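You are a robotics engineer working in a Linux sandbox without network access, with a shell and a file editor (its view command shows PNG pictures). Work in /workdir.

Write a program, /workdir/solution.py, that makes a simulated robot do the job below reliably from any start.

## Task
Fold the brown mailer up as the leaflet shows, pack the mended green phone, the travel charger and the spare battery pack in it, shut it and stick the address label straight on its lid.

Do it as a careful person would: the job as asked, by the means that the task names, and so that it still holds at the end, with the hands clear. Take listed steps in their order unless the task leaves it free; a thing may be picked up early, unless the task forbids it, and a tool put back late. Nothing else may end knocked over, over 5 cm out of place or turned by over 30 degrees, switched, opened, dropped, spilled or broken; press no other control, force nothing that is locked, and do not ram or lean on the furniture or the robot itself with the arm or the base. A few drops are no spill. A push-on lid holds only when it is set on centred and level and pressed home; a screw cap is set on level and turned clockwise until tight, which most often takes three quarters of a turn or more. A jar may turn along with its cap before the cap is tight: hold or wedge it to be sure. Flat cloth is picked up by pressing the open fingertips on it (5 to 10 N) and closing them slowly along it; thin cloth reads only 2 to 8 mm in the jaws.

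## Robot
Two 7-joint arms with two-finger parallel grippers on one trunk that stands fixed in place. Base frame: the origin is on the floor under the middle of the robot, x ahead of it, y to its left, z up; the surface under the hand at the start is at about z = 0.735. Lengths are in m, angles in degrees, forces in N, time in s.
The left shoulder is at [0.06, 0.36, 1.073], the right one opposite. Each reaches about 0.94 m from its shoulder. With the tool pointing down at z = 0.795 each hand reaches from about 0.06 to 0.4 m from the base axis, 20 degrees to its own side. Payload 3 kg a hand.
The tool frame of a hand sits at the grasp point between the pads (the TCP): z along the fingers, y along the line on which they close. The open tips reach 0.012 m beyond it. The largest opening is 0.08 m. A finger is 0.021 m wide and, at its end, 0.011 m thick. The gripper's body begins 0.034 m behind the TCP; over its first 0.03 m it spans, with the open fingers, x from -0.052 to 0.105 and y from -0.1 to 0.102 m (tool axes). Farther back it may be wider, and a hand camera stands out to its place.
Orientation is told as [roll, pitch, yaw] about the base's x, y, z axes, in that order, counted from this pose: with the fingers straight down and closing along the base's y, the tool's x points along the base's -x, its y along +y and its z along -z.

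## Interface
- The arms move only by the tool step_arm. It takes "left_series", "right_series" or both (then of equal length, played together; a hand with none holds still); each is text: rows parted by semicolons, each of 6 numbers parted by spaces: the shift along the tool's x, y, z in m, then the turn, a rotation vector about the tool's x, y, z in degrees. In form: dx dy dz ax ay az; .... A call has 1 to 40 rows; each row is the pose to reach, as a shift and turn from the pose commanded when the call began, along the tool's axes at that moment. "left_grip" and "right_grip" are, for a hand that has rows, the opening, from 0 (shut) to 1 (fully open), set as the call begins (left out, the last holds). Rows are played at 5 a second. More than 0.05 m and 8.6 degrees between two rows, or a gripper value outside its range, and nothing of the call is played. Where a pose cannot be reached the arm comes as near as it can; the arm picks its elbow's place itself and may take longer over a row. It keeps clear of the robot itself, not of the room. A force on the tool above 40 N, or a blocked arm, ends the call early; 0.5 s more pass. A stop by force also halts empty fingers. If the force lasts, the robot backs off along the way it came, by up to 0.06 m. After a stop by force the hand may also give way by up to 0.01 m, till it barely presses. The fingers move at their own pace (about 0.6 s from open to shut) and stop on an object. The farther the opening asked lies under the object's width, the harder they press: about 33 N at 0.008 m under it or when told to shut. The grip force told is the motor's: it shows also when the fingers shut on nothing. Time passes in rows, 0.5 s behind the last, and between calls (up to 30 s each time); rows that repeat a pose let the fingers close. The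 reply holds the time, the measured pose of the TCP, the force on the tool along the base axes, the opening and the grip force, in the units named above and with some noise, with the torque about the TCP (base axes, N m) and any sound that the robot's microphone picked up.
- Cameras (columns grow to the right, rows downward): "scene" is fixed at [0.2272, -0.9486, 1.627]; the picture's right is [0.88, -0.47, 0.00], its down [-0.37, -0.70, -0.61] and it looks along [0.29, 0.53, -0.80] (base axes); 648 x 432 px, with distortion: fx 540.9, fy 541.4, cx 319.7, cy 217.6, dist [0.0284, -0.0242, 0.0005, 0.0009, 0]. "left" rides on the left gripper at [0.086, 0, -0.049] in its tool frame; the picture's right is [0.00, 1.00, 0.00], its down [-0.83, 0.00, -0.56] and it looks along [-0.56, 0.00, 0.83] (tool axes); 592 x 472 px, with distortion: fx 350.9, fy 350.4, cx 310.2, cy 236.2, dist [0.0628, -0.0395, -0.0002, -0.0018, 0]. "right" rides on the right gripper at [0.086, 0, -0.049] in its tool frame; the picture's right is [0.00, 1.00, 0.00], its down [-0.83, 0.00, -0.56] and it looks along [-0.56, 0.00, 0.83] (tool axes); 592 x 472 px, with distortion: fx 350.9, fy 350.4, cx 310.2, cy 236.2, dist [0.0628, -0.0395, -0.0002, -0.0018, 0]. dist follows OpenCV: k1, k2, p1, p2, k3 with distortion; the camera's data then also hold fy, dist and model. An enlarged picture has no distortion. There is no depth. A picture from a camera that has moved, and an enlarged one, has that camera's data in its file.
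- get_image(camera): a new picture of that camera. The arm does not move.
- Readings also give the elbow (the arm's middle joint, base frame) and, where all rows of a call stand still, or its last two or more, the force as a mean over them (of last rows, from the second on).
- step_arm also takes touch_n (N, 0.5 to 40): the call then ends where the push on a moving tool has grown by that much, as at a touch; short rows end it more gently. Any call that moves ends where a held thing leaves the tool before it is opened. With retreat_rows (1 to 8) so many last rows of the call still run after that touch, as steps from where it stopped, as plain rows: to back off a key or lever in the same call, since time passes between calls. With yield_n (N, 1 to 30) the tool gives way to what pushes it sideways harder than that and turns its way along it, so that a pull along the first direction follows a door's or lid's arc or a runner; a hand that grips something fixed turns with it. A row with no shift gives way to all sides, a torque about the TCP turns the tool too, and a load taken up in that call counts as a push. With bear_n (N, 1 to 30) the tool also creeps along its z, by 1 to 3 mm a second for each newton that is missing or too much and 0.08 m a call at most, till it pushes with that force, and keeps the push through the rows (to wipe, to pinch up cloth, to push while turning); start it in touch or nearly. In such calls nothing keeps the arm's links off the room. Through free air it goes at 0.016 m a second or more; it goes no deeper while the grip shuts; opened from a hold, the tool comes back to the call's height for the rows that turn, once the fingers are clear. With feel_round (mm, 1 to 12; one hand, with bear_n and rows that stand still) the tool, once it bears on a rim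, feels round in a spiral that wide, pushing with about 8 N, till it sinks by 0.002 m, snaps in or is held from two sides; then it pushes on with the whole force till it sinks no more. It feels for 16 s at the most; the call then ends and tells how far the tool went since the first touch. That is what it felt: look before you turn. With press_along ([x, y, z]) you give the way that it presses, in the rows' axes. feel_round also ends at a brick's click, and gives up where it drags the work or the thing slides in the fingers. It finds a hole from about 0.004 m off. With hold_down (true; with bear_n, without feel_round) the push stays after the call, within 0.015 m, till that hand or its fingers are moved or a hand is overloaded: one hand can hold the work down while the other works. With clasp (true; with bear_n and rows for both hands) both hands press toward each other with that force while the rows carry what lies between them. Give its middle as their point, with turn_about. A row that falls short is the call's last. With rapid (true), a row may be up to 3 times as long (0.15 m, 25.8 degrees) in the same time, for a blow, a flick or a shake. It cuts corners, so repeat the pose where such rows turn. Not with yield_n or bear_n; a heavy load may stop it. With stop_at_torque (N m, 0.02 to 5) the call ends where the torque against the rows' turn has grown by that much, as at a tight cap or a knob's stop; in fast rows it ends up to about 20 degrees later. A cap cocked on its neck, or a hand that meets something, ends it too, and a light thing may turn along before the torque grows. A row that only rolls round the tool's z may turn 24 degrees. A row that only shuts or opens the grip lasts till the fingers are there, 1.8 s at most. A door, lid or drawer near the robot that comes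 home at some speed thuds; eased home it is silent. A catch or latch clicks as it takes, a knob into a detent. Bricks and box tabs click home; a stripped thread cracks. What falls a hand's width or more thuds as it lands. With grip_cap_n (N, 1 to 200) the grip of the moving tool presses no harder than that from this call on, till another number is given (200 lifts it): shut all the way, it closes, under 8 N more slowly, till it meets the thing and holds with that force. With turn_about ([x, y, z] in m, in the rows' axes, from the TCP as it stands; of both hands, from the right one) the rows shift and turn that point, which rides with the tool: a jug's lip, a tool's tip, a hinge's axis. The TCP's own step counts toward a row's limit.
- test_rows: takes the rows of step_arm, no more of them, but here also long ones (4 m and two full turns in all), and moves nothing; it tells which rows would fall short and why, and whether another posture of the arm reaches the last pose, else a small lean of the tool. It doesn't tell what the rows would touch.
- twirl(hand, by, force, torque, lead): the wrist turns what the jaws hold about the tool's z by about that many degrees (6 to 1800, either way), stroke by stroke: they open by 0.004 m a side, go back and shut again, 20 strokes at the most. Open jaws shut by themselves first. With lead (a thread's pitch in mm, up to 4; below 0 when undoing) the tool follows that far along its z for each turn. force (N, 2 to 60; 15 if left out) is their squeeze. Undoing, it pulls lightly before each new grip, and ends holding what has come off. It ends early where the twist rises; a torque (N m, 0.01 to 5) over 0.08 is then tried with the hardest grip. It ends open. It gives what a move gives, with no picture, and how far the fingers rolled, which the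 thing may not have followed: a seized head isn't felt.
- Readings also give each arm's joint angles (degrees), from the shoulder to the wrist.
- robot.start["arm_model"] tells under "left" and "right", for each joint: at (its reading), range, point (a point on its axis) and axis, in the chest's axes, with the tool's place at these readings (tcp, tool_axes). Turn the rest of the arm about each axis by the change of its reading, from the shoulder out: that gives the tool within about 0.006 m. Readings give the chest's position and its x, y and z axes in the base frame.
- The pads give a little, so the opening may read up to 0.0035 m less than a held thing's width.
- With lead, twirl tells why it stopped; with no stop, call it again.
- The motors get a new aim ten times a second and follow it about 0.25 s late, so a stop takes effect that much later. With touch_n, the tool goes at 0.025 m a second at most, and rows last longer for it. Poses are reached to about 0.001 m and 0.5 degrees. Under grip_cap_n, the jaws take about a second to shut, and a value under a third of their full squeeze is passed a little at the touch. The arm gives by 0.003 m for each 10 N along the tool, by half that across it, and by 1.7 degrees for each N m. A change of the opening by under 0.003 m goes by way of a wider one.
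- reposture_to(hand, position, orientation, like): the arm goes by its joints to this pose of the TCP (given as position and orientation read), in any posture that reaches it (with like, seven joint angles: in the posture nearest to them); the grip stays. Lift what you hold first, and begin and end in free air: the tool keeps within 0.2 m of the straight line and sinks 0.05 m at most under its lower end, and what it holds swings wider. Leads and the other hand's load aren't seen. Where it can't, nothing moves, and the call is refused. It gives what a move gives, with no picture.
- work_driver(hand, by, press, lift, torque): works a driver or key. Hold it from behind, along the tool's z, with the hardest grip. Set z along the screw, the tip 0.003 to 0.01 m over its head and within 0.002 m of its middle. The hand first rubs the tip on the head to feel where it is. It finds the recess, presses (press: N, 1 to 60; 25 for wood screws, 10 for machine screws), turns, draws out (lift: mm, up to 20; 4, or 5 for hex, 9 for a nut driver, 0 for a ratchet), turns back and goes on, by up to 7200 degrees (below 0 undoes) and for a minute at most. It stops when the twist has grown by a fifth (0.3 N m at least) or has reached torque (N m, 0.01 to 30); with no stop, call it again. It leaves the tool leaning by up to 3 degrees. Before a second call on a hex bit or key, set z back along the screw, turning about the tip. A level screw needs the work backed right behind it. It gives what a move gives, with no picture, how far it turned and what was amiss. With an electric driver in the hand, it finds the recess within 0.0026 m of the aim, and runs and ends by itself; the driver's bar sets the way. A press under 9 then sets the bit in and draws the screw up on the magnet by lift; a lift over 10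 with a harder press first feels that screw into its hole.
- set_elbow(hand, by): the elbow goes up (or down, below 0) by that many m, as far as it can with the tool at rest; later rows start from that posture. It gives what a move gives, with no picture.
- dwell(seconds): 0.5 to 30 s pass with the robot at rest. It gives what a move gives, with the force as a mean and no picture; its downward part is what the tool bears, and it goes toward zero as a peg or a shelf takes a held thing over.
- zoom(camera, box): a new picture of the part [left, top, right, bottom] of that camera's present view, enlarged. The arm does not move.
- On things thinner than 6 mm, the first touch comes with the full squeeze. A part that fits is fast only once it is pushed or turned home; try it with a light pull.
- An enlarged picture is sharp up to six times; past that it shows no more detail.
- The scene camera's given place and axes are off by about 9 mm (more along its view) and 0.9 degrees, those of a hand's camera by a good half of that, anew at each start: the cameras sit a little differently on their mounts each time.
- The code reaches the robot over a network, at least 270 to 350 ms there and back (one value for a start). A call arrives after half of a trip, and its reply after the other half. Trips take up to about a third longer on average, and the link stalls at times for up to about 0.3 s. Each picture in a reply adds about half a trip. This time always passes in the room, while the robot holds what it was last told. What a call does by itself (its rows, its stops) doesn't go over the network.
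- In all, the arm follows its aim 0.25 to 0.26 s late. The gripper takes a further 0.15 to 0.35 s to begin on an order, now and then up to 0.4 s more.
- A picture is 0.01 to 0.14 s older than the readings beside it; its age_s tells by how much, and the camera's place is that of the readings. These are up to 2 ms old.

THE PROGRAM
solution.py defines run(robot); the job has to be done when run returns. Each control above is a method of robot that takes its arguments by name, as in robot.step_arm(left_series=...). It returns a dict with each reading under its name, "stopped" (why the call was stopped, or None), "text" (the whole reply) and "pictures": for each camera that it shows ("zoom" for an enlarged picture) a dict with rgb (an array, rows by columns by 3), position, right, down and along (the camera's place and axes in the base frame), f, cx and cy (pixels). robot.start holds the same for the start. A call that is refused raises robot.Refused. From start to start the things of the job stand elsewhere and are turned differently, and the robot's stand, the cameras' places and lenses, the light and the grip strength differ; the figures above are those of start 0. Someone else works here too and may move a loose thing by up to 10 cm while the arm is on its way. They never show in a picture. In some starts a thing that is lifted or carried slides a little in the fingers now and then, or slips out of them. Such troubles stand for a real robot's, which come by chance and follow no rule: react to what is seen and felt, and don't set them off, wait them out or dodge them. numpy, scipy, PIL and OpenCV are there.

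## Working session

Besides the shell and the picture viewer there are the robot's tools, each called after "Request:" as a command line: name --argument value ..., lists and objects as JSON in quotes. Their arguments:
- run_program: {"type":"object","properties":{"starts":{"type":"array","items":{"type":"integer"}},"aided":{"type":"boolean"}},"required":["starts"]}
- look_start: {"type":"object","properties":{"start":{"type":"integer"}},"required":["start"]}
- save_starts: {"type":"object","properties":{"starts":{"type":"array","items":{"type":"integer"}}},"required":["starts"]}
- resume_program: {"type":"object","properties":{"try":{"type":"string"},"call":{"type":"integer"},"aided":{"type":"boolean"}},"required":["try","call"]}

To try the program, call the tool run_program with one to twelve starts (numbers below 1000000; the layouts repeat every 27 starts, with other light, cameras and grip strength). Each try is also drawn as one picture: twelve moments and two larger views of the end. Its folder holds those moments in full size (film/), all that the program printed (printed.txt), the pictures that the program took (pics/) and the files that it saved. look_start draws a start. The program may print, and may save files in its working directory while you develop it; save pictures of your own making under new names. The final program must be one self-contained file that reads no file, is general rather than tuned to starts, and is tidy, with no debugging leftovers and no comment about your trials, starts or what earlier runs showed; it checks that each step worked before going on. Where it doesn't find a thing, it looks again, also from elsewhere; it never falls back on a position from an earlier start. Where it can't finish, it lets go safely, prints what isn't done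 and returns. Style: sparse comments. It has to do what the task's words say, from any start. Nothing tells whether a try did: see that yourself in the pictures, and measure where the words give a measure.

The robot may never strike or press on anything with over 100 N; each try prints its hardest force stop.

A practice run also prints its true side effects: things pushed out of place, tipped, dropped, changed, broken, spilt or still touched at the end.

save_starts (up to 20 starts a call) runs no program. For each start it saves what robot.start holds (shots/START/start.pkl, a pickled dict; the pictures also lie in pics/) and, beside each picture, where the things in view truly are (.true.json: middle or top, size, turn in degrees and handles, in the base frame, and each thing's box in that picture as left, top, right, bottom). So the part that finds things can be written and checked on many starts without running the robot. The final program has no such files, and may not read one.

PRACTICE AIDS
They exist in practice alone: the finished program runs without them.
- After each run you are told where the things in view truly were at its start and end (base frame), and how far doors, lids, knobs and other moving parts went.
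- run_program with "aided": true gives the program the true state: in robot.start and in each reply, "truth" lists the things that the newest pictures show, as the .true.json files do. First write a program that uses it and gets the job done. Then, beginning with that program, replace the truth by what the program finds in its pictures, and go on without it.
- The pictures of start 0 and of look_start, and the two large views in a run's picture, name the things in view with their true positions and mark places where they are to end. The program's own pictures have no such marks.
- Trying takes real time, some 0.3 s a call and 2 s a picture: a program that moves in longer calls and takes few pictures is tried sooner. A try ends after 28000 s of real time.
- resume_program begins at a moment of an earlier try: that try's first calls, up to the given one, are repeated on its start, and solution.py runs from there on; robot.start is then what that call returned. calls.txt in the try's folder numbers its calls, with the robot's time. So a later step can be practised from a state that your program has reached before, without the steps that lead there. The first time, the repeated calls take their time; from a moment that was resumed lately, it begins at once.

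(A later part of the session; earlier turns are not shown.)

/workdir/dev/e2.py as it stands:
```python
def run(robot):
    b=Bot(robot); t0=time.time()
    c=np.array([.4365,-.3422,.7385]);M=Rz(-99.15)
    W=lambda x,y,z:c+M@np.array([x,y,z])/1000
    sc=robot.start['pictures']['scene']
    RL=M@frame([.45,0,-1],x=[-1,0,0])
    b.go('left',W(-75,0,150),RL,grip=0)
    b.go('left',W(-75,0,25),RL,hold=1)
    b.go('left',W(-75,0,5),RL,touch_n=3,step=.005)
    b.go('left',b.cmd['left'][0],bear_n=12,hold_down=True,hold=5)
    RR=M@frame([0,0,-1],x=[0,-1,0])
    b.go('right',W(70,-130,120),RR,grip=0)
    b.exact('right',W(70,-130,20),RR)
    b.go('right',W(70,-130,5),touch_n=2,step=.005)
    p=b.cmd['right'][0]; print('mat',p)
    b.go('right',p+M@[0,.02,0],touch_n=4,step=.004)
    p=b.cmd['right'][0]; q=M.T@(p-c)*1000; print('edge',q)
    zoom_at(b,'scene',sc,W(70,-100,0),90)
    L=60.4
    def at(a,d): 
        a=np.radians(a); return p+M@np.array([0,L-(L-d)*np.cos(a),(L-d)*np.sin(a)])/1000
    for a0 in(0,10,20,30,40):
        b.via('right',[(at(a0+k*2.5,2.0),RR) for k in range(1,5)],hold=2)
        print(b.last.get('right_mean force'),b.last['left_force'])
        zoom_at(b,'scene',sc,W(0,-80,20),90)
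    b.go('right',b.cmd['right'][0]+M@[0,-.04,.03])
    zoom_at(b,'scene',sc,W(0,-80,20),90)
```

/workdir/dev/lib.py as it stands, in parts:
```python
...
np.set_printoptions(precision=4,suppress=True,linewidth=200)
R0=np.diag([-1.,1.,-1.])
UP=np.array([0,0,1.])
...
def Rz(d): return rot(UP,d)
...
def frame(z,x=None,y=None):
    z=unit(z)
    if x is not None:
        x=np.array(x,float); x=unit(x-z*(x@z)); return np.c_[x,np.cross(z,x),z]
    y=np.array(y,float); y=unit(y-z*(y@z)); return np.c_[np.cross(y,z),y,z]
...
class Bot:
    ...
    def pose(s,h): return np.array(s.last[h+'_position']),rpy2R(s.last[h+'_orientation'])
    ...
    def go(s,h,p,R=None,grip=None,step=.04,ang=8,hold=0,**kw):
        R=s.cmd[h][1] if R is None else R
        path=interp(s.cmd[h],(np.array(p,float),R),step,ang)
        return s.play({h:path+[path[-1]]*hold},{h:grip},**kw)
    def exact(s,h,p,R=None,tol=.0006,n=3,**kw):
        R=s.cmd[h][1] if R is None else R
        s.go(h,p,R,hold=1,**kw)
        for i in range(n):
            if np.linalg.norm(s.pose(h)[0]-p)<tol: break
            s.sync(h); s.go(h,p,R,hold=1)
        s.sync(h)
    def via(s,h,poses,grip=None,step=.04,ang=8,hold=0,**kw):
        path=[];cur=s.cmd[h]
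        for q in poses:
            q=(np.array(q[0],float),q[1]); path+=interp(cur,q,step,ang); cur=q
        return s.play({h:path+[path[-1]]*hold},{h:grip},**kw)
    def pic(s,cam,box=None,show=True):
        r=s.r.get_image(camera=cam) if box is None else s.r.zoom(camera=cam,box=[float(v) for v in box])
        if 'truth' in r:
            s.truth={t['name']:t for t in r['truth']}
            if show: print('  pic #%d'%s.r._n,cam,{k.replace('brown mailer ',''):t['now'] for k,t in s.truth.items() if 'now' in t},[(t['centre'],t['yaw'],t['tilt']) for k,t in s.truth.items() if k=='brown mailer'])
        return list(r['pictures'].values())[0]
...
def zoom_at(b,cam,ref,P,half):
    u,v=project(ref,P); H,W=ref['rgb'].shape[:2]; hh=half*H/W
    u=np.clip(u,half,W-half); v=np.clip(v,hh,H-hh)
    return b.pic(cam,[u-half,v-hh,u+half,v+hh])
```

```bash
cd /workdir; python3 - <<'E'
s=open('dev/lib.py').read()
s=s.replace("R0=np.diag","""_log=None
def print(*a):
    global _log
    if _log is None: _log=open('log.txt','w')
    _log.write(' '.join(str(x) for x in a)+'\\n'); _log.flush()
def short(k): return ''.join(w[0] for w in k.replace('brown mailer ','').split()).upper()
R0=np.diag""",1)
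s=s.replace("{k.replace('brown mailer ',''):t['now'] for k,t in s.truth.items() if 'now' in t}","' '.join('%s=%.0f'%(short(k),t['now']) for k,t in sorted(s.truth.items()) if 'now' in t)")
s+='''
def blank_pose(truth):
    """fit of the blank's pose to the true pivots"""
    piv={'back wall':(0,51.3),'front wall':(0,-51.3),'lid':(0,112.2),'tuck flap':(0,212.2)}
    for n,g in(('left',-1),('right',1)):
        piv.update({n+' back ear':(g*90,82.7),n+' front ear':(g*90,-82.7),n+' inner wall':(g*161.1,0),n+' wall top':(g*154.4,0),n+' outer wall':(g*93.3,0),n+' lid wing':(g*82,160.7)})
    T={t['name']:t for t in truth}; m=T['brown mailer']
    A=[(0,0)];B=[m['centre'][:2]]
    for k,v in piv.items():
        if 'brown mailer '+k in T: A.append(v);B.append(T['brown mailer '+k]['pivot'][:2])
    A=np.array(A)/1000;B=np.array(B)
    a=(A-A.mean(0))@[1,1j];bb=(B-B.mean(0))@[1,1j]
    yaw=np.degrees(np.angle((bb*a.conj()).sum())) if len(A)>3 else m['yaw']
    M=Rz(yaw); c=B.mean(0)-M[:2,:2]@A.mean(0)
    return np.r_[c,.7385],M
'''
open('dev/lib.py','w').write(s)
s=open('dev/e2.py').read()
s=s.replace("c=np.array([.4365,-.3422,.7385]);M=Rz(-99.15)","c,M=blank_pose(robot.start['truth']);print(c,M)")
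s=s.replace("RL=M@frame([.45,0,-1],x=[-1,0,0])","RL=M@frame([.45,0,-1],x=[-1,0,0])")
open('dev/e2.py','w').write(s)
E
cat dev/lib.py dev/e2.py > solution.py; cat > l.sh <<'E'
#!/bin/bash
d=$(ls -d /workdir/runs/*_* | tail -1); echo $d; cat $d/log.txt | cut -c1-260 | tail -${1:-200}; tail -5 $d/printed.txt
E
chmod +x l.sh
```

```text
(no output)
```

Request:
run_program --starts '[15]' --aided true

```text
start 15: the program ran to its end; ended at 34 s after 23 calls; force stops 0; side effects: pk box is still touched; picture: runs/007_start15/film.png
truly, at the start (base frame, m): brown mailer middle [0.504, -0.378, 0.738], turned -69.0 degrees; mended green phone middle [0.439, -0.641, 0.743], turned -89.0 degrees; brown mailer inside top [0.508, -0.376, 0.74], turned -69.0 degrees; travel charger middle [0.737, -0.673, 0.745], turned -80.0 degrees; spare battery pack middle [0.579, -0.725, 0.743], turned 26.0 degrees; address label middle [0.529, -0.034, 0.81], turned -87.0 degrees; label feeder middle [0.572, -0.032, 0.772], turned -87.0 degrees; brown mailer left inner wall middle [0.435, -0.2, 0.738], turned to -0.0 degrees (shut 90.0, open 0.0); brown mailer front wall middle [0.428, -0.407, 0.738], turned to 0.0 degrees (shut 90.0, open 0.0); brown mailer left wall top middle [0.447, -0.231, 0.738], turned to -0.0 degrees (shut 90.0, open 0.0); brown mailer left front ear middle [0.388, -0.302, 0.738], turned to -0.0 degrees (shut 90.0, open 0.0); brown mailer left back ear middle [0.538, -0.243, 0.738], turned to 0.0 degrees (shut 90.0, open 0.0); brown mailer right front ear middle [0.471, -0.512, 0.738], turned to -0.0 degrees (shut 90.0, open 0.0); brown mailer left outer wall middle [0.459, -0.262, 0.738], turned to -0.0 degrees (shut 90.0,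 open 0.0); brown mailer left lid wing middle [0.618, -0.221, 0.738], turned to 0.0 degrees (shut 90.0, open 0.0); thumb nut middle [0.44, 0.105, 0.744], turned 90.0 degrees
truly, at the end (base frame, m): brown mailer middle [0.506, -0.378, 0.738], turned -68.0 degrees; mended green phone middle [0.439, -0.641, 0.743], turned -89.0 degrees; brown mailer inside top [0.51, -0.377, 0.74], turned -68.0 degrees; travel charger middle [0.737, -0.673, 0.745], turned -80.0 degrees; spare battery pack middle [0.579, -0.725, 0.743], turned 26.0 degrees; address label middle [0.529, -0.034, 0.81], turned -87.0 degrees; brown mailer left outer wall middle [0.459, -0.263, 0.739], turned to 0.0 degrees (shut 90.0, open 0.0); brown mailer left wall top middle [0.447, -0.232, 0.739], turned to -0.0 degrees (shut 90.0, open 0.0); brown mailer left front ear middle [0.389, -0.304, 0.739], turned to 0.0 degrees (shut 90.0, open 0.0); brown mailer left back ear middle [0.538, -0.244, 0.739], turned to 0.0 degrees (shut 90.0, open 0.0); brown mailer front wall middle [0.43, -0.409, 0.739], turned to 0.2 degrees (shut 90.0, open 0.0); brown mailer back wall middle [0.582, -0.347, 0.738], turned to 0.0 degrees (shut 90.0, open 0.0); brown mailer right front ear middle [0.474, -0.513, 0.739], turned to 0.0 degrees (shut 90.0, open 0.0); brown mailer left inner wall middle [0.434, -0.201, 0.739], turned to -0.0 degrees (shut 90.0, open 0.0); brown mailer left lid wing middle [0.617, -0.221, 0.739], turned to 0.0 degrees (shut 90.0, open 0.0); brown mailer right outer wall middle [0.553, -0.493, 0.739], turned to 0.0 degrees (shut 90.0, open 0.0)
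truly, parts that move: brown mailer left inner wall turns from 90 (shut) to 0 (open) degrees: -0 at the start, -0 to -0 on the way, -0 at the end; brown mailer front wall turns from 90 (shut) to 0 (open) degrees: 0 at the start, 0 to 0.2 on the way, 0.2 at the end; brown mailer left wall top turns from 90 (shut) to 0 (open) degrees: -0 at the start, -0 to -0 on the way, -0 at the end; brown mailer left front ear turns from 90 (shut) to 0 (open) degrees: -0 at the start, -0 to -0 on the way, 0 at the end; brown mailer left back ear turns from 90 (shut) to 0 (open) degrees: 0 at the start, 0 to 0 on the way, 0 at the end; brown mailer right front ear turns from 90 (shut) to 0 (open) degrees: -0 at the start, -0 to -0 on the way, 0 at the end; brown mailer left outer wall turns from 90 (shut) to 0 (open) degrees: -0 at the start, -0 to -0 on the way, 0 at the end; brown mailer left lid wing turns from 90 (shut) to 0 (open) degrees: 0 at the start, 0 to 0 on the way, 0 at the end
```

```bash
cd /workdir; ./l.sh; cat > m.py <<'E'
import sys,glob,cv2,numpy as np,os
d=sorted(glob.glob('/workdir/runs/*_*'))[-1]
a=sys.argv[1:]
if a and a[0].startswith('r'): d=glob.glob('/workdir/runs/%s_*'%a[0][1:].zfill(3))[0]; a=a[1:]
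fs=[f for f in sorted(glob.glob(d+'/pics/*.png')) if not os.path.basename(f).startswith('000')]
if a:
    sel=[]
    for x in a:
        if ':' in x:
            q=[int(v) if v else None for v in x.split(':')]; sel+=fs[slice(*q)]
        else: sel.append(fs[int(x)])
    fs=sel
n=len(fs);cols=1 if n==1 else 2 if n<=4 else 3 if n<=9 else 4;w={1:640,2:600,3:440,4:350}[cols];h=int(w*.72)
ims=[]
for f in fs:
    im=cv2.imread(f);k=min(w/im.shape[1],h/im.shape[0]);im=cv2.resize(im,None,fx=k,fy=k,interpolation=cv2.INTER_AREA)
    o=np.zeros((h,w,3),np.uint8);o[:im.shape[0],:im.shape[1]]=im[:h,:w];cv2.putText(o,os.path.basename(f)[:-4],(3,16),0,.55,(0,255,255),2);ims.append(o)
while len(ims)%cols: ims.append(ims[0]*0)
cv2.imwrite('/workdir/tmp/m.png',np.vstack([np.hstack(ims[i:i+cols]) for i in range(0,len(ims),cols)]));print(d,n)
E
python3 m.py
```

```text
/workdir/runs/007_start15
[ 0.5044 -0.3779  0.7385] [[ 0.3637  0.9315  0.    ]
 [-0.9315  0.3637  0.    ]
 [ 0.      0.      1.    ]]
#2 t=2.7 left [ 0.4772 -0.3076  0.8881] err [ 0.1  0.4 -0.4] 0.2 F [-0.1 -0.1  0.5] w 0.0 
#3 t=4.6 left [ 0.4758 -0.3075  0.7625] err [-1.3  0.5 -1. ] 0.2 F [ 0.2  0.4 -0.5] w 0.0 
#4 t=6.4 left [ 0.4769 -0.3079  0.7553] err [-0.2  0.1 11.8] 0.2 F [-0.7  0.2  1. ] w 0.0 stopped in row 4 (left hand): touch
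#5 t=8.4 left [ 0.4779 -0.3101  0.7548] err [ 1.  -2.2 -0.5] 0.1 F [-1.7  4.3  9.7] w 0.0 
#6 t=10.7 right [ 0.4089 -0.4898  0.8591] err [0.2 0.5 0.6] 0.3 F [0.8 0.9 0.3] w 0.0001 
#7 t=12.4 right [ 0.407  -0.4907  0.7569] err [-1.7 -0.4 -1.6] 0.3 F [0.3 0.1 0.4] w 0.0001 
#8 t=13.7 right [ 0.4092 -0.4904  0.7591] err [ 0.5 -0.1  0.6] 0.4 F [ 0.2  0.3 -0.1] w 0.0001 
#9 t=15.0 right [ 0.4092 -0.4905  0.7582] err [ 0.5 -0.2 -0.3] 0.4 F [-0.6 -0.2  0. ] w 0.0001 
#10 t=16.7 right [ 0.4091 -0.4899  0.7489] err [0.4 0.4 5.4] 0.1 F [-0.2 -1.5 -0.4] w 0.0001 stopped in row 3 (right hand): touch
mat [ 0.4091 -0.4899  0.7489]
#11 t=18.3 right [ 0.416  -0.4872  0.7494] err [-11.7  -4.6   0.5] 0.0 F [ 0.5 -0.7  0.6] w 0.0001 stopped in row 3 (right hand): touch
edge [  69.7122 -122.0875   10.9   ]
  pic #12 scene BW=0 FW=0 LBE=0 LFE=0 LIW=-0 LOW=0 LWT=-0 RFE=0 ROW=0 RWT=-0 [([0.506, -0.378, 0.738], -68.0, 0)]
#13 t=20.9 right [ 0.4173 -0.4863  0.7588] err [-1.4 -0.2 -0.7] 0.5 F [-0.6  0.   0.2] w 0.0001 
[0.13, 0.16, 0.26] [-1.7, 3.8, 12.0]
  pic #14 scene BW=0 FW=0 LBE=0 LFE=0 LIW=-0 LOW=0 LWT=-0 RFE=0 ROW=0 RWT=-0 [([0.506, -0.378, 0.738], -68.0, 0)]
#15 t=23.5 right [ 0.4197 -0.4855  0.7694] err [-1.4 -0.3  0. ] 0.5 F [ 1.   0.  -0.1] w 0.0001 
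[-0.07, -0.08, -0.08] [-0.7, 3.0, 11.3]
  pic #16 scene BW=0 FW=0 LBE=0 LFE=0 LIW=-0 LOW=0 LWT=-0 RFE=0 ROW=0 RWT=-0 [([0.506, -0.378, 0.738], -68.0, 0)]
#17 t=26.1 right [ 0.4244 -0.4838  0.7785] err [-0.8 -0.2 -0.1] 0.5 F [-0.6  0.1  0.2] w 0.0001 
[-0.36, -0.11, 0.06] [-2.6, 3.4, 11.7]
  pic #18 scene BW=0 FW=0 LBE=0 LFE=0 LIW=-0 LOW=0 LWT=-0 RFE=0 ROW=0 RWT=-0 [([0.506, -0.378, 0.738], -68.0, 0)]
#19 t=28.7 right [ 0.4296 -0.4816  0.7873] err [-1.  -0.1  0.4] 0.5 F [-0.1 -0.4  0.2] w 0.0001 
[0.09, 0.03, -0.08] [-1.1, 2.4, 12.7]
  pic #20 scene BW=0 FW=0 LBE=0 LFE=0 LIW=-0 LOW=0 LWT=-0 RFE=0 ROW=0 RWT=-0 [([0.506, -0.378, 0.738], -68.0, 0)]
#21 t=31.3 right [ 0.4367 -0.4796  0.7944] err [-0.6 -0.7  0.3] 0.5 F [-0.2 -0.3  0.6] w 0.0001 
[0.13, 0.38, 0.36] [-0.4, 3.1, 9.9]
  pic #22 scene BW=0 FW=0 LBE=0 LFE=0 LIW=-0 LOW=0 LWT=-0 RFE=0 ROW=0 RWT=-0 [([0.506, -0.378, 0.738], -68.0, 0)]
#23 t=33.1 right [ 0.3986 -0.4931  0.8244] err [-1.4  0.3  0.3] 0.5 F [ 0.4 -0.2  0.2] w 0.0001 
  pic #24 scene BW=0 FW=0 LBE=0 LFE=0 LIW=-0 LLW=0 LOW=0 LWT=-0 RFE=0 ROW=0 [([0.506, -0.378, 0.738], -68.0, 0)]
/workdir/runs/007_start15 7
```

View /workdir/tmp/m.png

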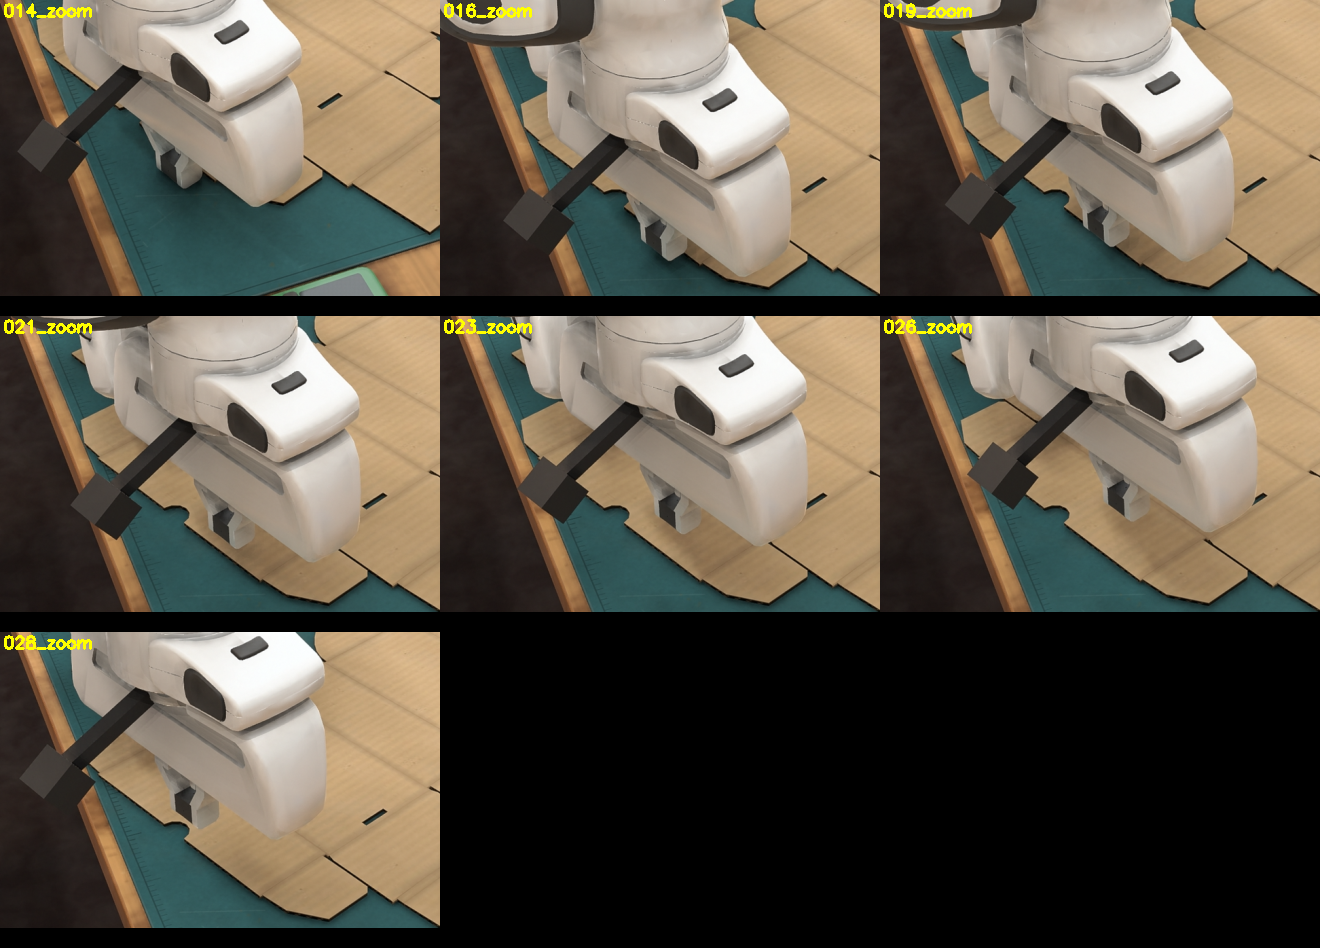

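```bash
cd /workdir; cat > dev/e2.py <<'E'
def run(robot):
    b=Bot(robot); t0=time.time()
    c,M=blank_pose(robot.start['truth'])
    W=lambda x,y,z:c+M@np.array([x,y,z])/1000
    sc=robot.start['pictures']['scene']
    RL=M@frame([.45,0,-1],x=[-1,0,0])
    b.go('left',W(-75,0,150),RL,grip=1)
    b.go('left',W(-75,0,25),RL,hold=1)
    b.go('left',W(-75,0,5),RL,touch_n=3,step=.005)
    b.go('left',b.cmd['left'][0],bear_n=20,hold_down=True,hold=5)
    RR=M@frame([0,0,-1],x=[0,-1,0])
    b.go('right',W(240,25,120),RR,grip=0)
    b.exact('right',W(240,25,20),RR)
    b.go('right',W(240,25,5),touch_n=2,step=.005)
    p=b.cmd['right'][0]; print('mat',p)
    b.go('right',p+M@[-.02,0,0],touch_n=4,step=.004)
    p=b.cmd['right'][0]; q=M.T@(p-c)*1000; print('edge',q)
    zoom_at(b,'scene',sc,W(200,0,10),60)
    pa=list(RR.T@M@[-1,0,0])
    b.go('right',p,bear_n=5,press_along=pa,hold=4)
    print(b.last.get('right_mean force'))
    for k in range(6):
        b.go('right',b.cmd['right'][0]+[0,0,.006],bear_n=5,press_along=pa,hold=2,step=.0015)
        print(M.T@(b.cmd['right'][0]-c)*1000,M.T@b.last.get('right_mean force'),b.last['left_force'])
        zoom_at(b,'scene',sc,W(180,0,10),70)
    b.go('right',b.cmd['right'][0]+M@[.04,0,.03])
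    zoom_at(b,'scene',sc,W(180,0,10),70)
E
cat dev/lib.py dev/e2.py > solution.py
```

```text
(no output)
```

Request:
run_program --starts '[15]' --aided true

```text
start 15: the program ran to its end; ended at 42 s after 27 calls; force stops 0; side effects: pk box is still touched; picture: runs/008_start15/film.png
truly, at the start (base frame, m): brown mailer middle [0.504, -0.378, 0.738], turned -69.0 degrees; mended green phone middle [0.439, -0.641, 0.743], turned -89.0 degrees; brown mailer inside top [0.508, -0.376, 0.74], turned -69.0 degrees; travel charger middle [0.737, -0.673, 0.745], turned -80.0 degrees; spare battery pack middle [0.579, -0.725, 0.743], turned 26.0 degrees; address label middle [0.529, -0.034, 0.81], turned -87.0 degrees; label feeder middle [0.572, -0.032, 0.772], turned -87.0 degrees; brown mailer left inner wall middle [0.435, -0.2, 0.738], turned to -0.0 degrees (shut 90.0, open 0.0); brown mailer front wall middle [0.428, -0.407, 0.738], turned to 0.0 degrees (shut 90.0, open 0.0); brown mailer left wall top middle [0.447, -0.231, 0.738], turned to -0.0 degrees (shut 90.0, open 0.0); brown mailer left front ear middle [0.388, -0.302, 0.738], turned to -0.0 degrees (shut 90.0, open 0.0); brown mailer left back ear middle [0.538, -0.243, 0.738], turned to 0.0 degrees (shut 90.0, open 0.0); brown mailer right front ear middle [0.471, -0.512, 0.738], turned to -0.0 degrees (shut 90.0, open 0.0); brown mailer left outer wall middle [0.459, -0.262, 0.738], turned to -0.0 degrees (shut 90.0, open 0.0); brown mailer left lid wing middle [0.618, -0.221, 0.738], turned to 0.0 degrees (shut 90.0, open 0.0); thumb nut middle [0.44, 0.105, 0.744], turned 90.0 degrees
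truly, at the end (base frame, m): brown mailer middle [0.505, -0.379, 0.738], turned -69.0 degrees; mended green phone middle [0.439, -0.641, 0.743], turned -89.0 degrees; brown mailer inside top [0.509, -0.378, 0.74], turned -69.0 degrees; travel charger middle [0.737, -0.673, 0.745], turned -80.0 degrees; spare battery pack middle [0.579, -0.725, 0.743], turned 26.0 degrees; address label middle [0.529, -0.034, 0.81], turned -87.0 degrees; brown mailer left outer wall middle [0.46, -0.264, 0.739], turned to 0.1 degrees (shut 90.0, open 0.0); brown mailer left wall top middle [0.447, -0.232, 0.739], turned to -0.0 degrees (shut 90.0, open 0.0); brown mailer left front ear middle [0.389, -0.304, 0.739], turned to 0.0 degrees (shut 90.0, open 0.0); brown mailer left back ear middle [0.539, -0.245, 0.739], turned to 0.0 degrees (shut 90.0, open 0.0); brown mailer right inner wall middle [0.575, -0.557, 0.739], turned to -0.0 degrees (shut 90.0, open 0.0); brown mailer front wall middle [0.429, -0.409, 0.739], turned to 0.0 degrees (shut 90.0, open 0.0); brown mailer back wall middle [0.582, -0.349, 0.739], turned to 0.0 degrees (shut 90.0, open 0.0); brown mailer left inner wall middle [0.435, -0.201, 0.739], turned to -0.0 degrees (shut 90.0, open 0.0); brown mailer right wall top middle [0.563, -0.526, 0.739], turned to -0.2 degrees (shut 90.0, open 0.0); brown mailer right outer wall middle [0.55, -0.494, 0.739], turned to 0.1 degrees (shut 90.0, open 0.0)
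truly, parts that move: brown mailer left inner wall turns from 90 (shut) to 0 (open) degrees: -0 at the start, -0 to -0 on the way, -0 at the end; brown mailer front wall turns from 90 (shut) to 0 (open) degrees: 0 at the start, 0 to 0 on the way, 0 at the end; brown mailer left wall top turns from 90 (shut) to 0 (open) degrees: -0 at the start, -0 to -0 on the way, -0 at the end; brown mailer left front ear turns from 90 (shut) to 0 (open) degrees: -0 at the start, -0 to -0 on the way, 0 at the end; brown mailer left back ear turns from 90 (shut) to 0 (open) degrees: 0 at the start, 0 to 0 on the way, 0 at the end; brown mailer right front ear turns from 90 (shut) to 0 (open) degrees: -0 at the start, -0 to -0 on the way, -0 at the end; brown mailer left outer wall turns from 90 (shut) to 0 (open) degrees: -0 at the start, -0 to 0.1 on the way, 0.1 at the end; brown mailer left lid wing turns from 90 (shut) to 0 (open) degrees: 0 at the start, 0 to 0 on the way, 0 at the end
```

```bash
cd /workdir; ./l.sh; python3 m.py
```

```text
/workdir/runs/008_start15
#2 t=2.9 left [ 0.4767 -0.3074  0.8884] err [-0.4  0.6 -0.1] 0.2 F [0.1 0.2 0.1] w 0.0798 
#3 t=4.7 left [ 0.4762 -0.3077  0.7633] err [-0.9  0.3 -0.2] 0.2 F [-0.4  1.   0.1] w 0.0798 
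#4 t=6.4 left [ 0.4766 -0.3079  0.7551] err [-0.5  0.1 11.6] 0.1 F [-0.5 -0.1 -0.2] w 0.0798 stopped in row 4 (left hand): touch
#5 t=8.5 left [ 0.4782 -0.3115  0.7549] err [ 1.6 -3.6 -0.2] 0.1 F [-3.9  8.9 18.3] w 0.0798 
#6 t=11.2 right [ 0.6147 -0.5928  0.8587] err [-0.2 -0.5  0.2] 0.3 F [ 0.1  0.3 -0.3] w 0.0002 
#7 t=13.0 right [ 0.6129 -0.5927  0.7572] err [-2.  -0.4 -1.3] 0.2 F [ 0.2 -0.3  0.5] w 0.0002 
#8 t=14.3 right [ 0.6153 -0.5925  0.759 ] err [ 0.4 -0.2  0.5] 0.3 F [-0.1  0.2  0.3] w 0.0002 
#9 t=15.5 right [ 0.6153 -0.5925  0.759 ] err [ 0.4 -0.2  0.5] 0.3 F [ 0.7  0.6 -0.3] w 0.0002 
#10 t=16.9 right [ 0.6149 -0.5923  0.7584] err [-0.   0.  -0.1] 0.2 F [-0.7 -0.5 -0.1] w 0.0002 
#11 t=18.5 right [ 0.617  -0.5917  0.7491] err [2.1 0.6 5.6] 0.1 F [0.4 0.1 1.7] w 0.0002 stopped in row 3 (right hand): touch
mat [ 0.617  -0.5917  0.7491]
#12 t=20.1 right [ 0.6125 -0.5839  0.749 ] err [  2.8 -10.8  -0.1] 0.0 F [ 0.5 -1.6  0.3] w 0.0002 stopped in row 4 (right hand): touch
edge [231.2553  25.7873  10.5   ]
  pic #13 scene BW=0 FW=0 LBE=0 LFE=0 LIW=-0 LOW=0 LWT=-0 RIW=-0 ROW=0 RWT=0 [([0.505, -0.379, 0.738], -69.0, 0)]
#14 t=22.6 right [ 0.6126 -0.5836  0.7501] err [0.1 0.3 1.1] 0.2 F [ 2.8 -4.9 -0.3] w 0.0002 
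[2.29, -3.81, -0.18]
#15 t=24.9 right [ 0.6124 -0.5836  0.7563] err [-0.2  0.   0.2] 0.0 F [ 1.8 -4.4 -0.7] w 0.0002 
[230.9394  25.8033  17.8   ] [4.5843 0.3035 0.03  ] [-4.8, 8.7, 17.9]
  pic #16 scene BW=0 FW=0 LBE=0 LFE=0 LIW=-0 LOW=0 LWT=-0 RIW=1 ROW=2 RWT=1 [([0.505, -0.379, 0.738], -69.0, 0)]
#17 t=27.6 right [ 0.612  -0.5825  0.7621] err [-0.4  1.1 -0.2] 0.1 F [ 1.9 -3.   0.5] w 0.0002 
[229.7693  25.8307  23.6   ] [4.7041 0.4178 0.63  ] [-3.9, 8.9, 18.6]
  pic #18 scene BW=0 FW=0 LBE=0 LFE=0 LIW=-0 LOW=0 LWT=-0 RIW=2 ROW=3 RWT=3 [([0.505, -0.379, 0.738], -69.0, 0)]
#19 t=30.6 right [ 0.6119 -0.5818  0.7685] err [-0.1  0.7  0.4] 0.0 F [ 1.6 -3.8  1. ] w 0.0002 
[229.0809  25.9921  30.    ] [ 4.2608  0.3547 -0.23  ] [-4.7, 6.9, 18.7]
  pic #20 scene BW=0 FW=0 LBE=0 LFE=0 LIW=-0 LOW=0 LWT=-0 RIW=4 ROW=4 RWT=5 [([0.505, -0.379, 0.738], -69.0, 0)]
#21 t=33.4 right [ 0.6114 -0.5804  0.7741] err [-0.5  1.4 -0.4] 0.0 F [ 1.6 -4.5  0.8] w 0.0002 
[227.5949  26.0355  35.6   ] [4.0745 0.4274 0.55  ] [-4.3, 7.5, 18.6]
  pic #22 scene BW=0 FW=0 LBE=0 LFE=0 LIW=-0 LOW=0 LWT=-0 RIW=6 ROW=5 RWT=7 [([0.505, -0.379, 0.738], -69.0, 0)]
#23 t=36.3 right [ 0.6109 -0.5793  0.7795] err [-0.5  1.1 -0.6] 0.0 F [ 0.5 -3.9  1.2] w 0.0002 
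[226.3884  25.9698  41.    ] [ 4.0973 -0.3115  0.62  ] [-4.1, 7.4, 19.5]
  pic #24 scene BW=0 FW=0 LBE=0 LFE=0 LIW=-0 LOW=0 LWT=-0 RIW=8 ROW=6 RWT=8 [([0.505, -0.379, 0.738], -69.0, 0)]
#25 t=39.0 right [ 0.6102 -0.5769  0.786 ] err [-0.7  2.4  0.5] 0.0 F [ 1.2 -5.  -0.5] w 0.0002 
[223.8981  26.1906  47.5   ] [ 3.7687 -0.5482  0.71  ] [-4.6, 7.1, 18.8]
  pic #26 scene BW=0 FW=0 LBE=0 LFE=0 LIW=-0 LOW=0 LWT=-0 RIW=10 ROW=8 RWT=10 [([0.505, -0.379, 0.738], -69.0, 0)]
#27 t=41.7 right [ 0.6258 -0.6132  0.8147] err [ 1.1  1.  -1.3] 0.2 F [-1.4 -0.3  0. ] w 0.0002 
  pic #28 scene BW=0 FW=0 LBE=0 LFE=0 LIW=-0 LOW=0 LWT=-0 RIW=-0 ROW=0 RWT=-0 [([0.505, -0.379, 0.738], -69.0, 0)]
/workdir/runs/008_start15 8
```

View /workdir/tmp/m.png

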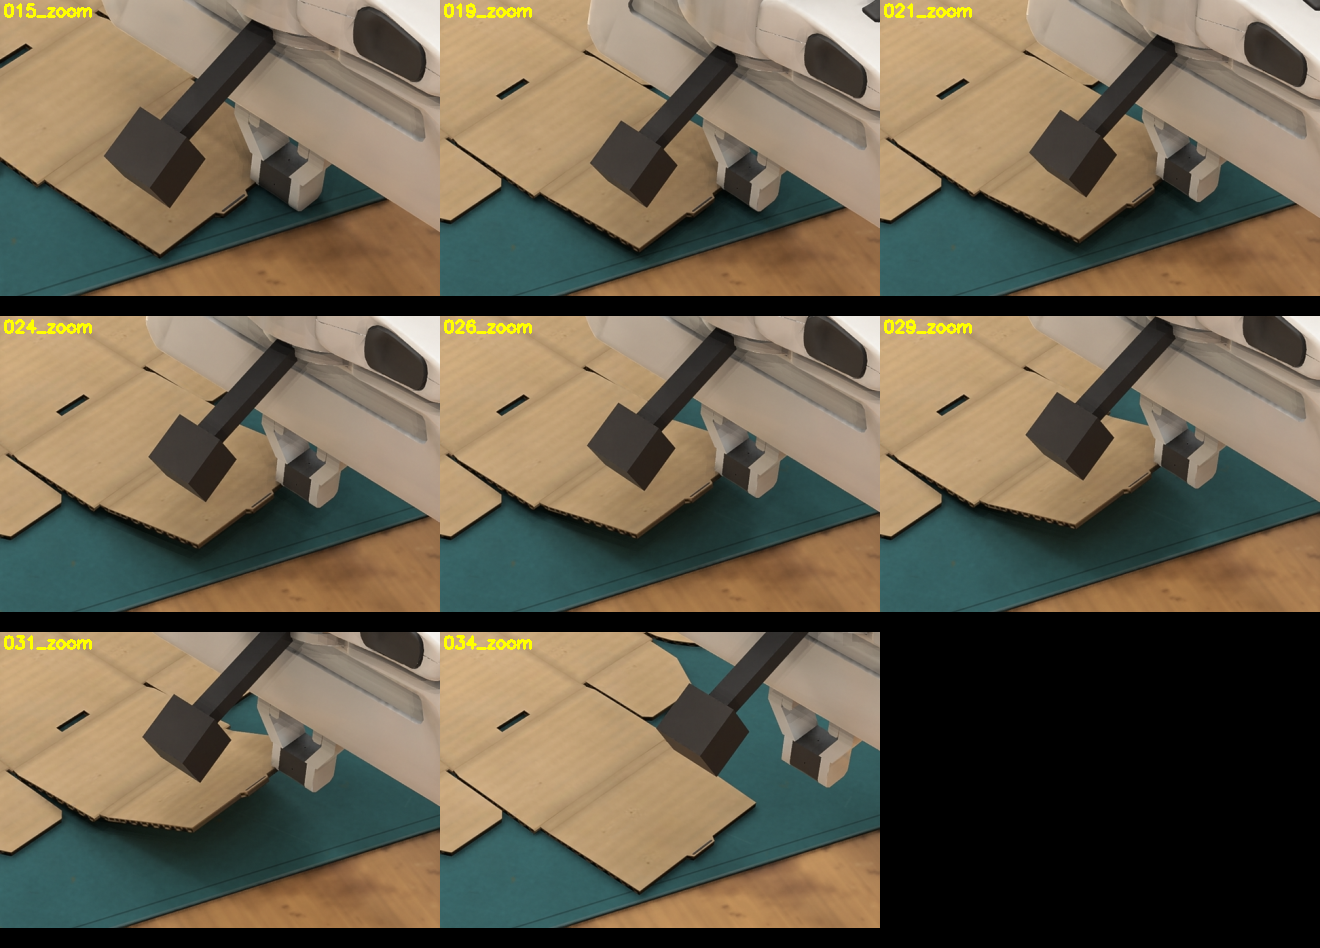

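```bash
cd /workdir; cat > dev/e3.py <<'E'
def run(robot):
    b=Bot(robot); t0=time.time()
    c,M=blank_pose(robot.start['truth'])
    W=lambda x,y,z:c+M@np.array([x,y,z])/1000
    L=lambda p:M.T@(p-c)*1000
    sc=robot.start['pictures']['scene']
    RL=M@frame([0,-.45,-1],x=[0,1,0])
    b.go('left',W(20,90,150),RL,grip=1)
    b.go('left',W(20,90,25),RL,hold=1)
    b.go('left',W(20,90,5),RL,touch_n=3,step=.005)
    b.go('left',b.cmd['left'][0],bear_n=20,hold_down=True,hold=5,press_along=list(RL.T@-UP))
    RR=M@frame([0,0,-1],x=[0,-1,0])
    b.go('right',W(25,-130,120),RR,grip=0)
    b.exact('right',W(25,-130,20),RR,n=1)
    b.go('right',W(25,-130,5),touch_n=2,step=.005)
    p=b.cmd['right'][0]
    b.go('right',p+M@[0,.02,0],touch_n=4,step=.004)
    pa=list(RR.T@M@[0,1,0])
    b.go('right',b.cmd['right'][0],bear_n=5,press_along=pa,hold=4)
    def rep(n=0):
        print('   ',L(b.pose('right')[0]),M.T@b.last.get('right_mean force',[0,0,0]))
        zoom_at(b,'scene',sc,W(0,-60,20),70)
    for k in range(3):
        b.go('right',b.cmd['right'][0]+[0,0,.008],bear_n=5,press_along=pa,hold=3,step=.002)
        rep()
    def at(a,r=45):
        a=np.radians(a)
        y=-51.3-r*np.cos(a)-1.5*np.sin(a); z=r*np.sin(a)-1.5*np.cos(a)
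        return W(25,y-10.5,z+12)
    b.go('right',at(35),step=.004,hold=4); rep()
    prev=35
    for a,back in((60,20),(90,40),(120,70),(150,90),(170,100)):
        b.via('right',[(at(x),RR) for x in np.arange(prev,a+1,5)],hold=5); rep()
        b.via('right',[(at(x),RR) for x in np.arange(a,back-1,-5)],hold=5); rep()
        prev=back
    b.go('right',at(100)+[0,0,.06])
    robot.dwell(seconds=20); rep()
E
cat dev/lib.py dev/e3.py > solution.py
```

```text
(no output)
```

Request:
run_program --starts '[12]' --aided true

```text
start 12: the program ran to its end; ended at 102 s after 41 calls; force stops 0; side effects: pk box back is still touched; picture: runs/009_start12/film.png
truly, at the start (base frame, m): brown mailer middle [0.45, -0.431, 0.738], turned 28.0 degrees; mended green phone middle [0.413, -0.694, 0.743], turned -163.0 degrees; brown mailer inside top [0.448, -0.428, 0.74], turned 28.0 degrees; travel charger middle [0.598, -0.73, 0.745], turned 116.0 degrees; spare battery pack middle [0.702, -0.656, 0.743], turned -77.0 degrees; address label middle [0.446, -0.033, 0.81], turned -87.0 degrees; brown mailer front wall middle [0.489, -0.503, 0.738], turned to 0.0 degrees (shut 90.0, open 0.0); brown mailer left front ear middle [0.389, -0.555, 0.738], turned to -0.0 degrees (shut 90.0, open 0.0); label feeder middle [0.489, -0.031, 0.772], turned -87.0 degrees; brown mailer left outer wall middle [0.341, -0.49, 0.738], turned to -0.0 degrees (shut 90.0, open 0.0); brown mailer right front ear middle [0.587, -0.449, 0.738], turned to -0.0 degrees (shut 90.0, open 0.0); brown mailer left wall top middle [0.311, -0.506, 0.738], turned to -0.0 degrees (shut 90.0, open 0.0); brown mailer back wall middle [0.411, -0.359, 0.738], turned to -0.0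 degrees (shut 90.0, open 0.0); brown mailer left inner wall middle [0.282, -0.522, 0.738], turned to -0.0 degrees (shut 90.0, open 0.0); brown mailer right outer wall middle [0.559, -0.372, 0.738], turned to -0.0 degrees (shut 90.0, open 0.0); brown mailer left back ear middle [0.313, -0.414, 0.738], turned to 0.0 degrees (shut 90.0, open 0.0)
truly, at the end (base frame, m): brown mailer middle [0.451, -0.432, 0.739], turned 28.0 degrees; mended green phone middle [0.413, -0.694, 0.743], turned -163.0 degrees; brown mailer inside top [0.449, -0.429, 0.74], turned 28.0 degrees; travel charger middle [0.598, -0.73, 0.745], turned 116.0 degrees; spare battery pack middle [0.702, -0.656, 0.743], turned -77.0 degrees; address label middle [0.446, -0.033, 0.81], turned -87.0 degrees; brown mailer back wall middle [0.412, -0.36, 0.738], turned to -0.0 degrees (shut 90.0, open 0.0); brown mailer lid middle [0.374, -0.289, 0.739], turned to 0.2 degrees (shut 90.0, open 0.0); brown mailer right back ear middle [0.512, -0.308, 0.739], turned to 0.2 degrees (shut 90.0, open 0.0); brown mailer right lid wing middle [0.466, -0.24, 0.739], turned to 0.2 degrees (shut 90.0, open 0.0); brown mailer front wall middle [0.489, -0.504, 0.739], turned to 0.9 degrees (shut 90.0, open 0.0); brown mailer left back ear middle [0.313, -0.414, 0.739], turned to 0.4 degrees (shut 90.0, open 0.0); brown mailer right outer wall middle [0.56, -0.374, 0.739], turned to 0.2 degrees (shut 90.0, open 0.0); brown mailer left lid wing middle [0.282, -0.338, 0.739], turned to 0.2 degrees (shut 90.0, open 0.0); brown mailer right front ear middle [0.588, -0.45, 0.739], turned to -0.0 degrees (shut 90.0, open 0.0); brown mailer tuck flap middle [0.338, -0.221, 0.739], turned to -0.0 degrees (shut 90.0, open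 0.0)
truly, parts that move: brown mailer front wall turns from 90 (shut) to 0 (open) degrees: 0 at the start, 0 to 0.9 on the way, 0.9 at the end; brown mailer left front ear turns from 90 (shut) to 0 (open) degrees: -0 at the start, -0 to -0 on the way, -0 at the end; brown mailer left outer wall turns from 90 (shut) to 0 (open) degrees: -0 at the start, -0 to -0 on the way, -0 at the end; brown mailer right front ear turns from 90 (shut) to 0 (open) degrees: -0 at the start, -0 to -0 on the way, -0 at the end; brown mailer left wall top turns from 90 (shut) to 0 (open) degrees: -0 at the start, -0 to -0 on the way, -0 at the end; brown mailer back wall turns from 90 (shut) to 0 (open) degrees: -0 at the start, -0 to 2.8 on the way, -0 at the end; brown mailer left inner wall turns from 90 (shut) to 0 (open) degrees: -0 at the start, -0 to -0 on the way, -0 at the end; brown mailer right outer wall turns from 90 (shut) to 0 (open) degrees: -0 at the start, -0 to 0.2 on the way, 0.2 at the end
```

```bash
cd /workdir; ./l.sh; python3 m.py 0::2
```

```text
/workdir/runs/009_start12
#2 t=2.7 left [ 0.4263 -0.3425  0.8885] err [ 1.1 -0.2 -0. ] 0.2 F [-1.   0.7 -0.4] w 0.0802 
#3 t=4.5 left [ 0.4256 -0.3425  0.7646] err [ 0.4 -0.2  1.1] 0.2 F [-0.2 -0.7  0.3] w 0.0802 
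#4 t=6.0 left [ 0.4256 -0.342   0.7552] err [ 0.4  0.3 11.7] 0.2 F [-0.2 -0.2  0.7] w 0.0802 stopped in row 4 (left hand): touch
#5 t=8.0 left [ 0.4256 -0.3423  0.7547] err [ 0.  -0.3 -0.5] 0.2 F [-5.2  8.3 20.2] w 0.0801 
#6 t=11.8 right [ 0.5331 -0.5339  0.8588] err [-0.7 -0.2  0.3] 0.3 F [-0.7 -0.2 -0.5] w 0.0002 
#7 t=13.4 right [ 0.533  -0.5329  0.7586] err [-0.8  0.8  0.1] 0.2 F [ 0.1 -0.3 -0.2] w 0.0002 
#8 t=14.6 right [ 0.5342 -0.5339  0.7582] err [ 0.4 -0.2 -0.3] 0.2 F [-0.3 -0.7  0.8] w 0.0002 
#9 t=16.1 right [ 0.5335 -0.5346  0.7491] err [-0.3 -0.9  5.6] 0.0 F [-0.1 -0.8  1. ] w 0.0002 stopped in row 3 (right hand): touch
#10 t=17.6 right [ 0.53   -0.5282  0.7489] err [  6.  -11.2  -0.2] 0.1 F [-0.1  1.2  1.2] w 0.0002 stopped in row 3 (right hand): touch
#11 t=19.4 right [ 0.5301 -0.5279  0.7492] err [0.1 0.3 0.3] 0.3 F [ 1.8 -5.   0.3] w 0.0002 
#12 t=21.8 right [ 0.53   -0.5276  0.7574] err [-0.1  0.3  0.2] 0.0 F [ 1.1 -5.3  0.3] w 0.0002 
    [  24.5699 -122.8474   18.9   ] [-1.415  -4.7455 -0.23  ]
  pic #13 scene BW=3 FW=0 LBE=0 LFE=-0 LLW=0 L=0 RBE=0 RFE=0 RLW=0 ROW=0 [([0.45, -0.431, 0.741], 28.0, 3)]
#14 t=24.6 right [ 0.5256 -0.5187  0.765 ] err [-4.4  8.9 -0.4] 0.2 F [ 0.2 -0.1  0.5] w 0.0002 
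    [  24.9072 -112.9248   26.5   ] [-0.057   0.1896 -0.04  ]
  pic #15 scene BW=-0 FW=1 LBE=0 LFE=-0 LLW=0 L=0 RBE=0 RFE=0 RLW=0 ROW=0 [([0.45, -0.431, 0.739], 28.0, 0)]
#16 t=27.4 right [ 0.5194 -0.5069  0.7728] err [-6.2 11.8 -0.2] 0.0 F [-0.9 -1.1  0. ] w 0.0002 
    [ 25.0317 -99.5958  34.3   ] [0.3291 0.0843 0.28  ]
  pic #17 scene BW=-0 FW=1 LBE=0 LFE=-0 LLW=0 L=0 RBE=0 RFE=0 RLW=0 ROW=0 [([0.45, -0.431, 0.739], 28.0, 0)]
#18 t=29.6 right [ 0.5188 -0.5063  0.7746] err [-0.5  0.6 -0.5] 0.1 F [ 0.5  0.  -0.3] w 0.0002 
    [ 24.7873 -98.7832  36.1   ] [ 0.0208  0.2499 -0.2   ]
  pic #19 scene BW=-0 FW=1 LBE=0 LFE=-0 LLW=0 L=0 RBE=0 RFE=0 RLW=0 ROW=0 [([0.45, -0.431, 0.739], 28.0, 0)]
#20 t=33.0 right [ 0.5122 -0.4945  0.7889] err [-0.5  0.1  0.2] 0.3 F [ 0.2 -0.2 -0.6] w 0.0002 
    [ 24.5595 -85.2648  50.4   ] [0.1598 0.1071 0.1   ]
  pic #21 scene BW=-0 FW=1 LBE=0 LFE=-0 LLW=0 L=0 RBE=0 RFE=0 RLW=0 ROW=0 [([0.45, -0.432, 0.739], 28.0, 0)]
#22 t=37.0 right [ 0.5207 -0.5113  0.7643] err [-1.   0.  -0.2] 0.3 F [-0.9  0.1 -0.3] w 0.0002 
    [  24.094  -104.0869   25.8   ] [0.0811 0.1721 0.15  ]
  pic #23 scene BW=-0 FW=1 LBE=0 LFE=-0 LLW=0 L=0 RBE=0 RFE=-0 RLW=0 ROW=0 [([0.45, -0.432, 0.739], 28.0, 0)]
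#24 t=42.2 right [ 0.5017 -0.4745  0.7957] err [-0.5  0.4  0.2] 0.3 F [-0.5 -0.2 -0.2] w 0.0002 
    [ 24.7781 -62.6771  57.2   ] [-0.2783 -0.0321  0.11  ]
  pic #25 scene BW=-0 FW=1 LBE=0 LFE=-0 LLW=0 L=0 RBE=0 RFE=-0 RLW=0 ROW=0 [([0.45, -0.432, 0.739], 28.0, 0)]
#26 t=46.6 right [ 0.5175 -0.5045  0.7784] err [-0.8  0.3  0.1] 0.3 F [0.6 0.6 0. ] w 0.0002 
    [ 24.4942 -96.5823  39.9   ] [0.1666 0.0354 0.08  ]
  pic #27 scene BW=-0 FW=1 LBE=0 LFE=-0 LLW=0 L=0 RBE=0 RFE=-0 RLW=0 ROW=0 [([0.45, -0.432, 0.739], 28.0, 0)]
#28 t=52.7 right [ 0.4909 -0.4546  0.7906] err [-0.5  0.3  0.4] 0.3 F [-0.2  0.   0. ] w 0.0002 
    [ 24.685  -40.0355  52.1   ] [-0.0291 -0.0752  0.15  ]
  pic #29 scene BW=-0 FW=1 LBE=0 LLW=0 L=0 RBE=0 RFE=-0 RLW=0 ROW=0 RWT=-0 [([0.45, -0.432, 0.739], 28.0, 0)]
#30 t=57.1 right [ 0.5084 -0.4878  0.7927] err [-1.   0.6  0.4] 0.2 F [ 0.4 -0.7  0.7] w 0.0002 
    [ 24.3839 -77.5642  54.2   ] [ 0.1329 -0.1963 -0.02  ]
  pic #31 scene BW=-0 FW=1 LBE=0 LFE=-0 LLW=0 L=0 RBE=0 RFE=-0 RLW=0 ROW=0 [([0.45, -0.432, 0.739], 28.0, 0)]
#32 t=63.1 right [ 0.4826 -0.4397  0.7746] err [-0.8  0.3  0.3] 0.1 F [ 0.2  0.4 -0.1] w 0.0002 the right forearm leant on something, up to 5 N
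    [ 24.4273 -22.9817  36.1   ] [0.1658 0.1607 0.01  ]
  pic #33 scene BW=-0 FW=1 LBE=0 LLW=0 L=0 RBE=0 RFE=-0 RLW=0 ROW=0 RWT=-0 [([0.45, -0.432, 0.739], 28.0, 0)]
#34 t=68.0 right [ 0.5021 -0.4744  0.7957] err [-0.1  0.5  0.2] 0.1 F [-0.1 -0.4  0.1] w 0.0002 
    [ 25.1777 -62.7784  57.2   ] [-0.2214 -0.074   0.02  ]
  pic #35 scene BW=-0 FW=1 LBE=0 LFE=-0 LLW=0 L=0 RBE=0 RFE=-0 RLW=0 ROW=0 [([0.45, -0.432, 0.739], 28.0, 0)]
#36 t=73.6 right [ 0.4815 -0.4385  0.7613] err [ 0.9 -3.7  1.5] 0.3 F [ 0.3  0.  -0.3] w 0.0002 the left wrist leant on something, up to 32 N
    [ 24.0264 -21.404   22.8   ] [ 0.2329  0.1587 -0.24  ]
  pic #37 scene BW=-0 FW=1 LBE=0 LLW=0 L=0 RBE=0 RFE=-0 RLW=0 ROW=0 RWT=-0 [([0.45, -0.432, 0.739], 28.0, 0)]
#38 t=78.8 right [ 0.4975 -0.4674  0.7954] err [-1.   0.6  0.3] 0.3 F [ 0.  -1.  -1.4] w 0.0002 the left wrist leant on something, up to 24 N
    [ 24.4394 -54.4348  56.9   ] [ 0.2466 -0.1325 -0.07  ]
  pic #39 scene BW=-0 FW=1 LBE=0 LFE=-0 LLW=0 L=0 RBE=0 RFE=-0 RLW=0 ROW=0 [([0.45, -0.432, 0.739], 28.0, 0)]
#40 t=81.1 right [ 0.4983 -0.4687  0.8554] err [-0.2 -0.7  0.3] 0.2 F [-0.8  0.1  0. ] w 0.0002 
    [ 24.5287 -55.9587 116.9   ] [0. 0. 0.]
  pic #42 scene BW=-0 FW=1 LBE=0 LLW=0 L=0 RBE=0 RFE=-0 RLW=0 ROW=0 TF=-0 [([0.451, -0.432, 0.739], 28.0, 0)]
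/workdir/runs/009_start12 8
```

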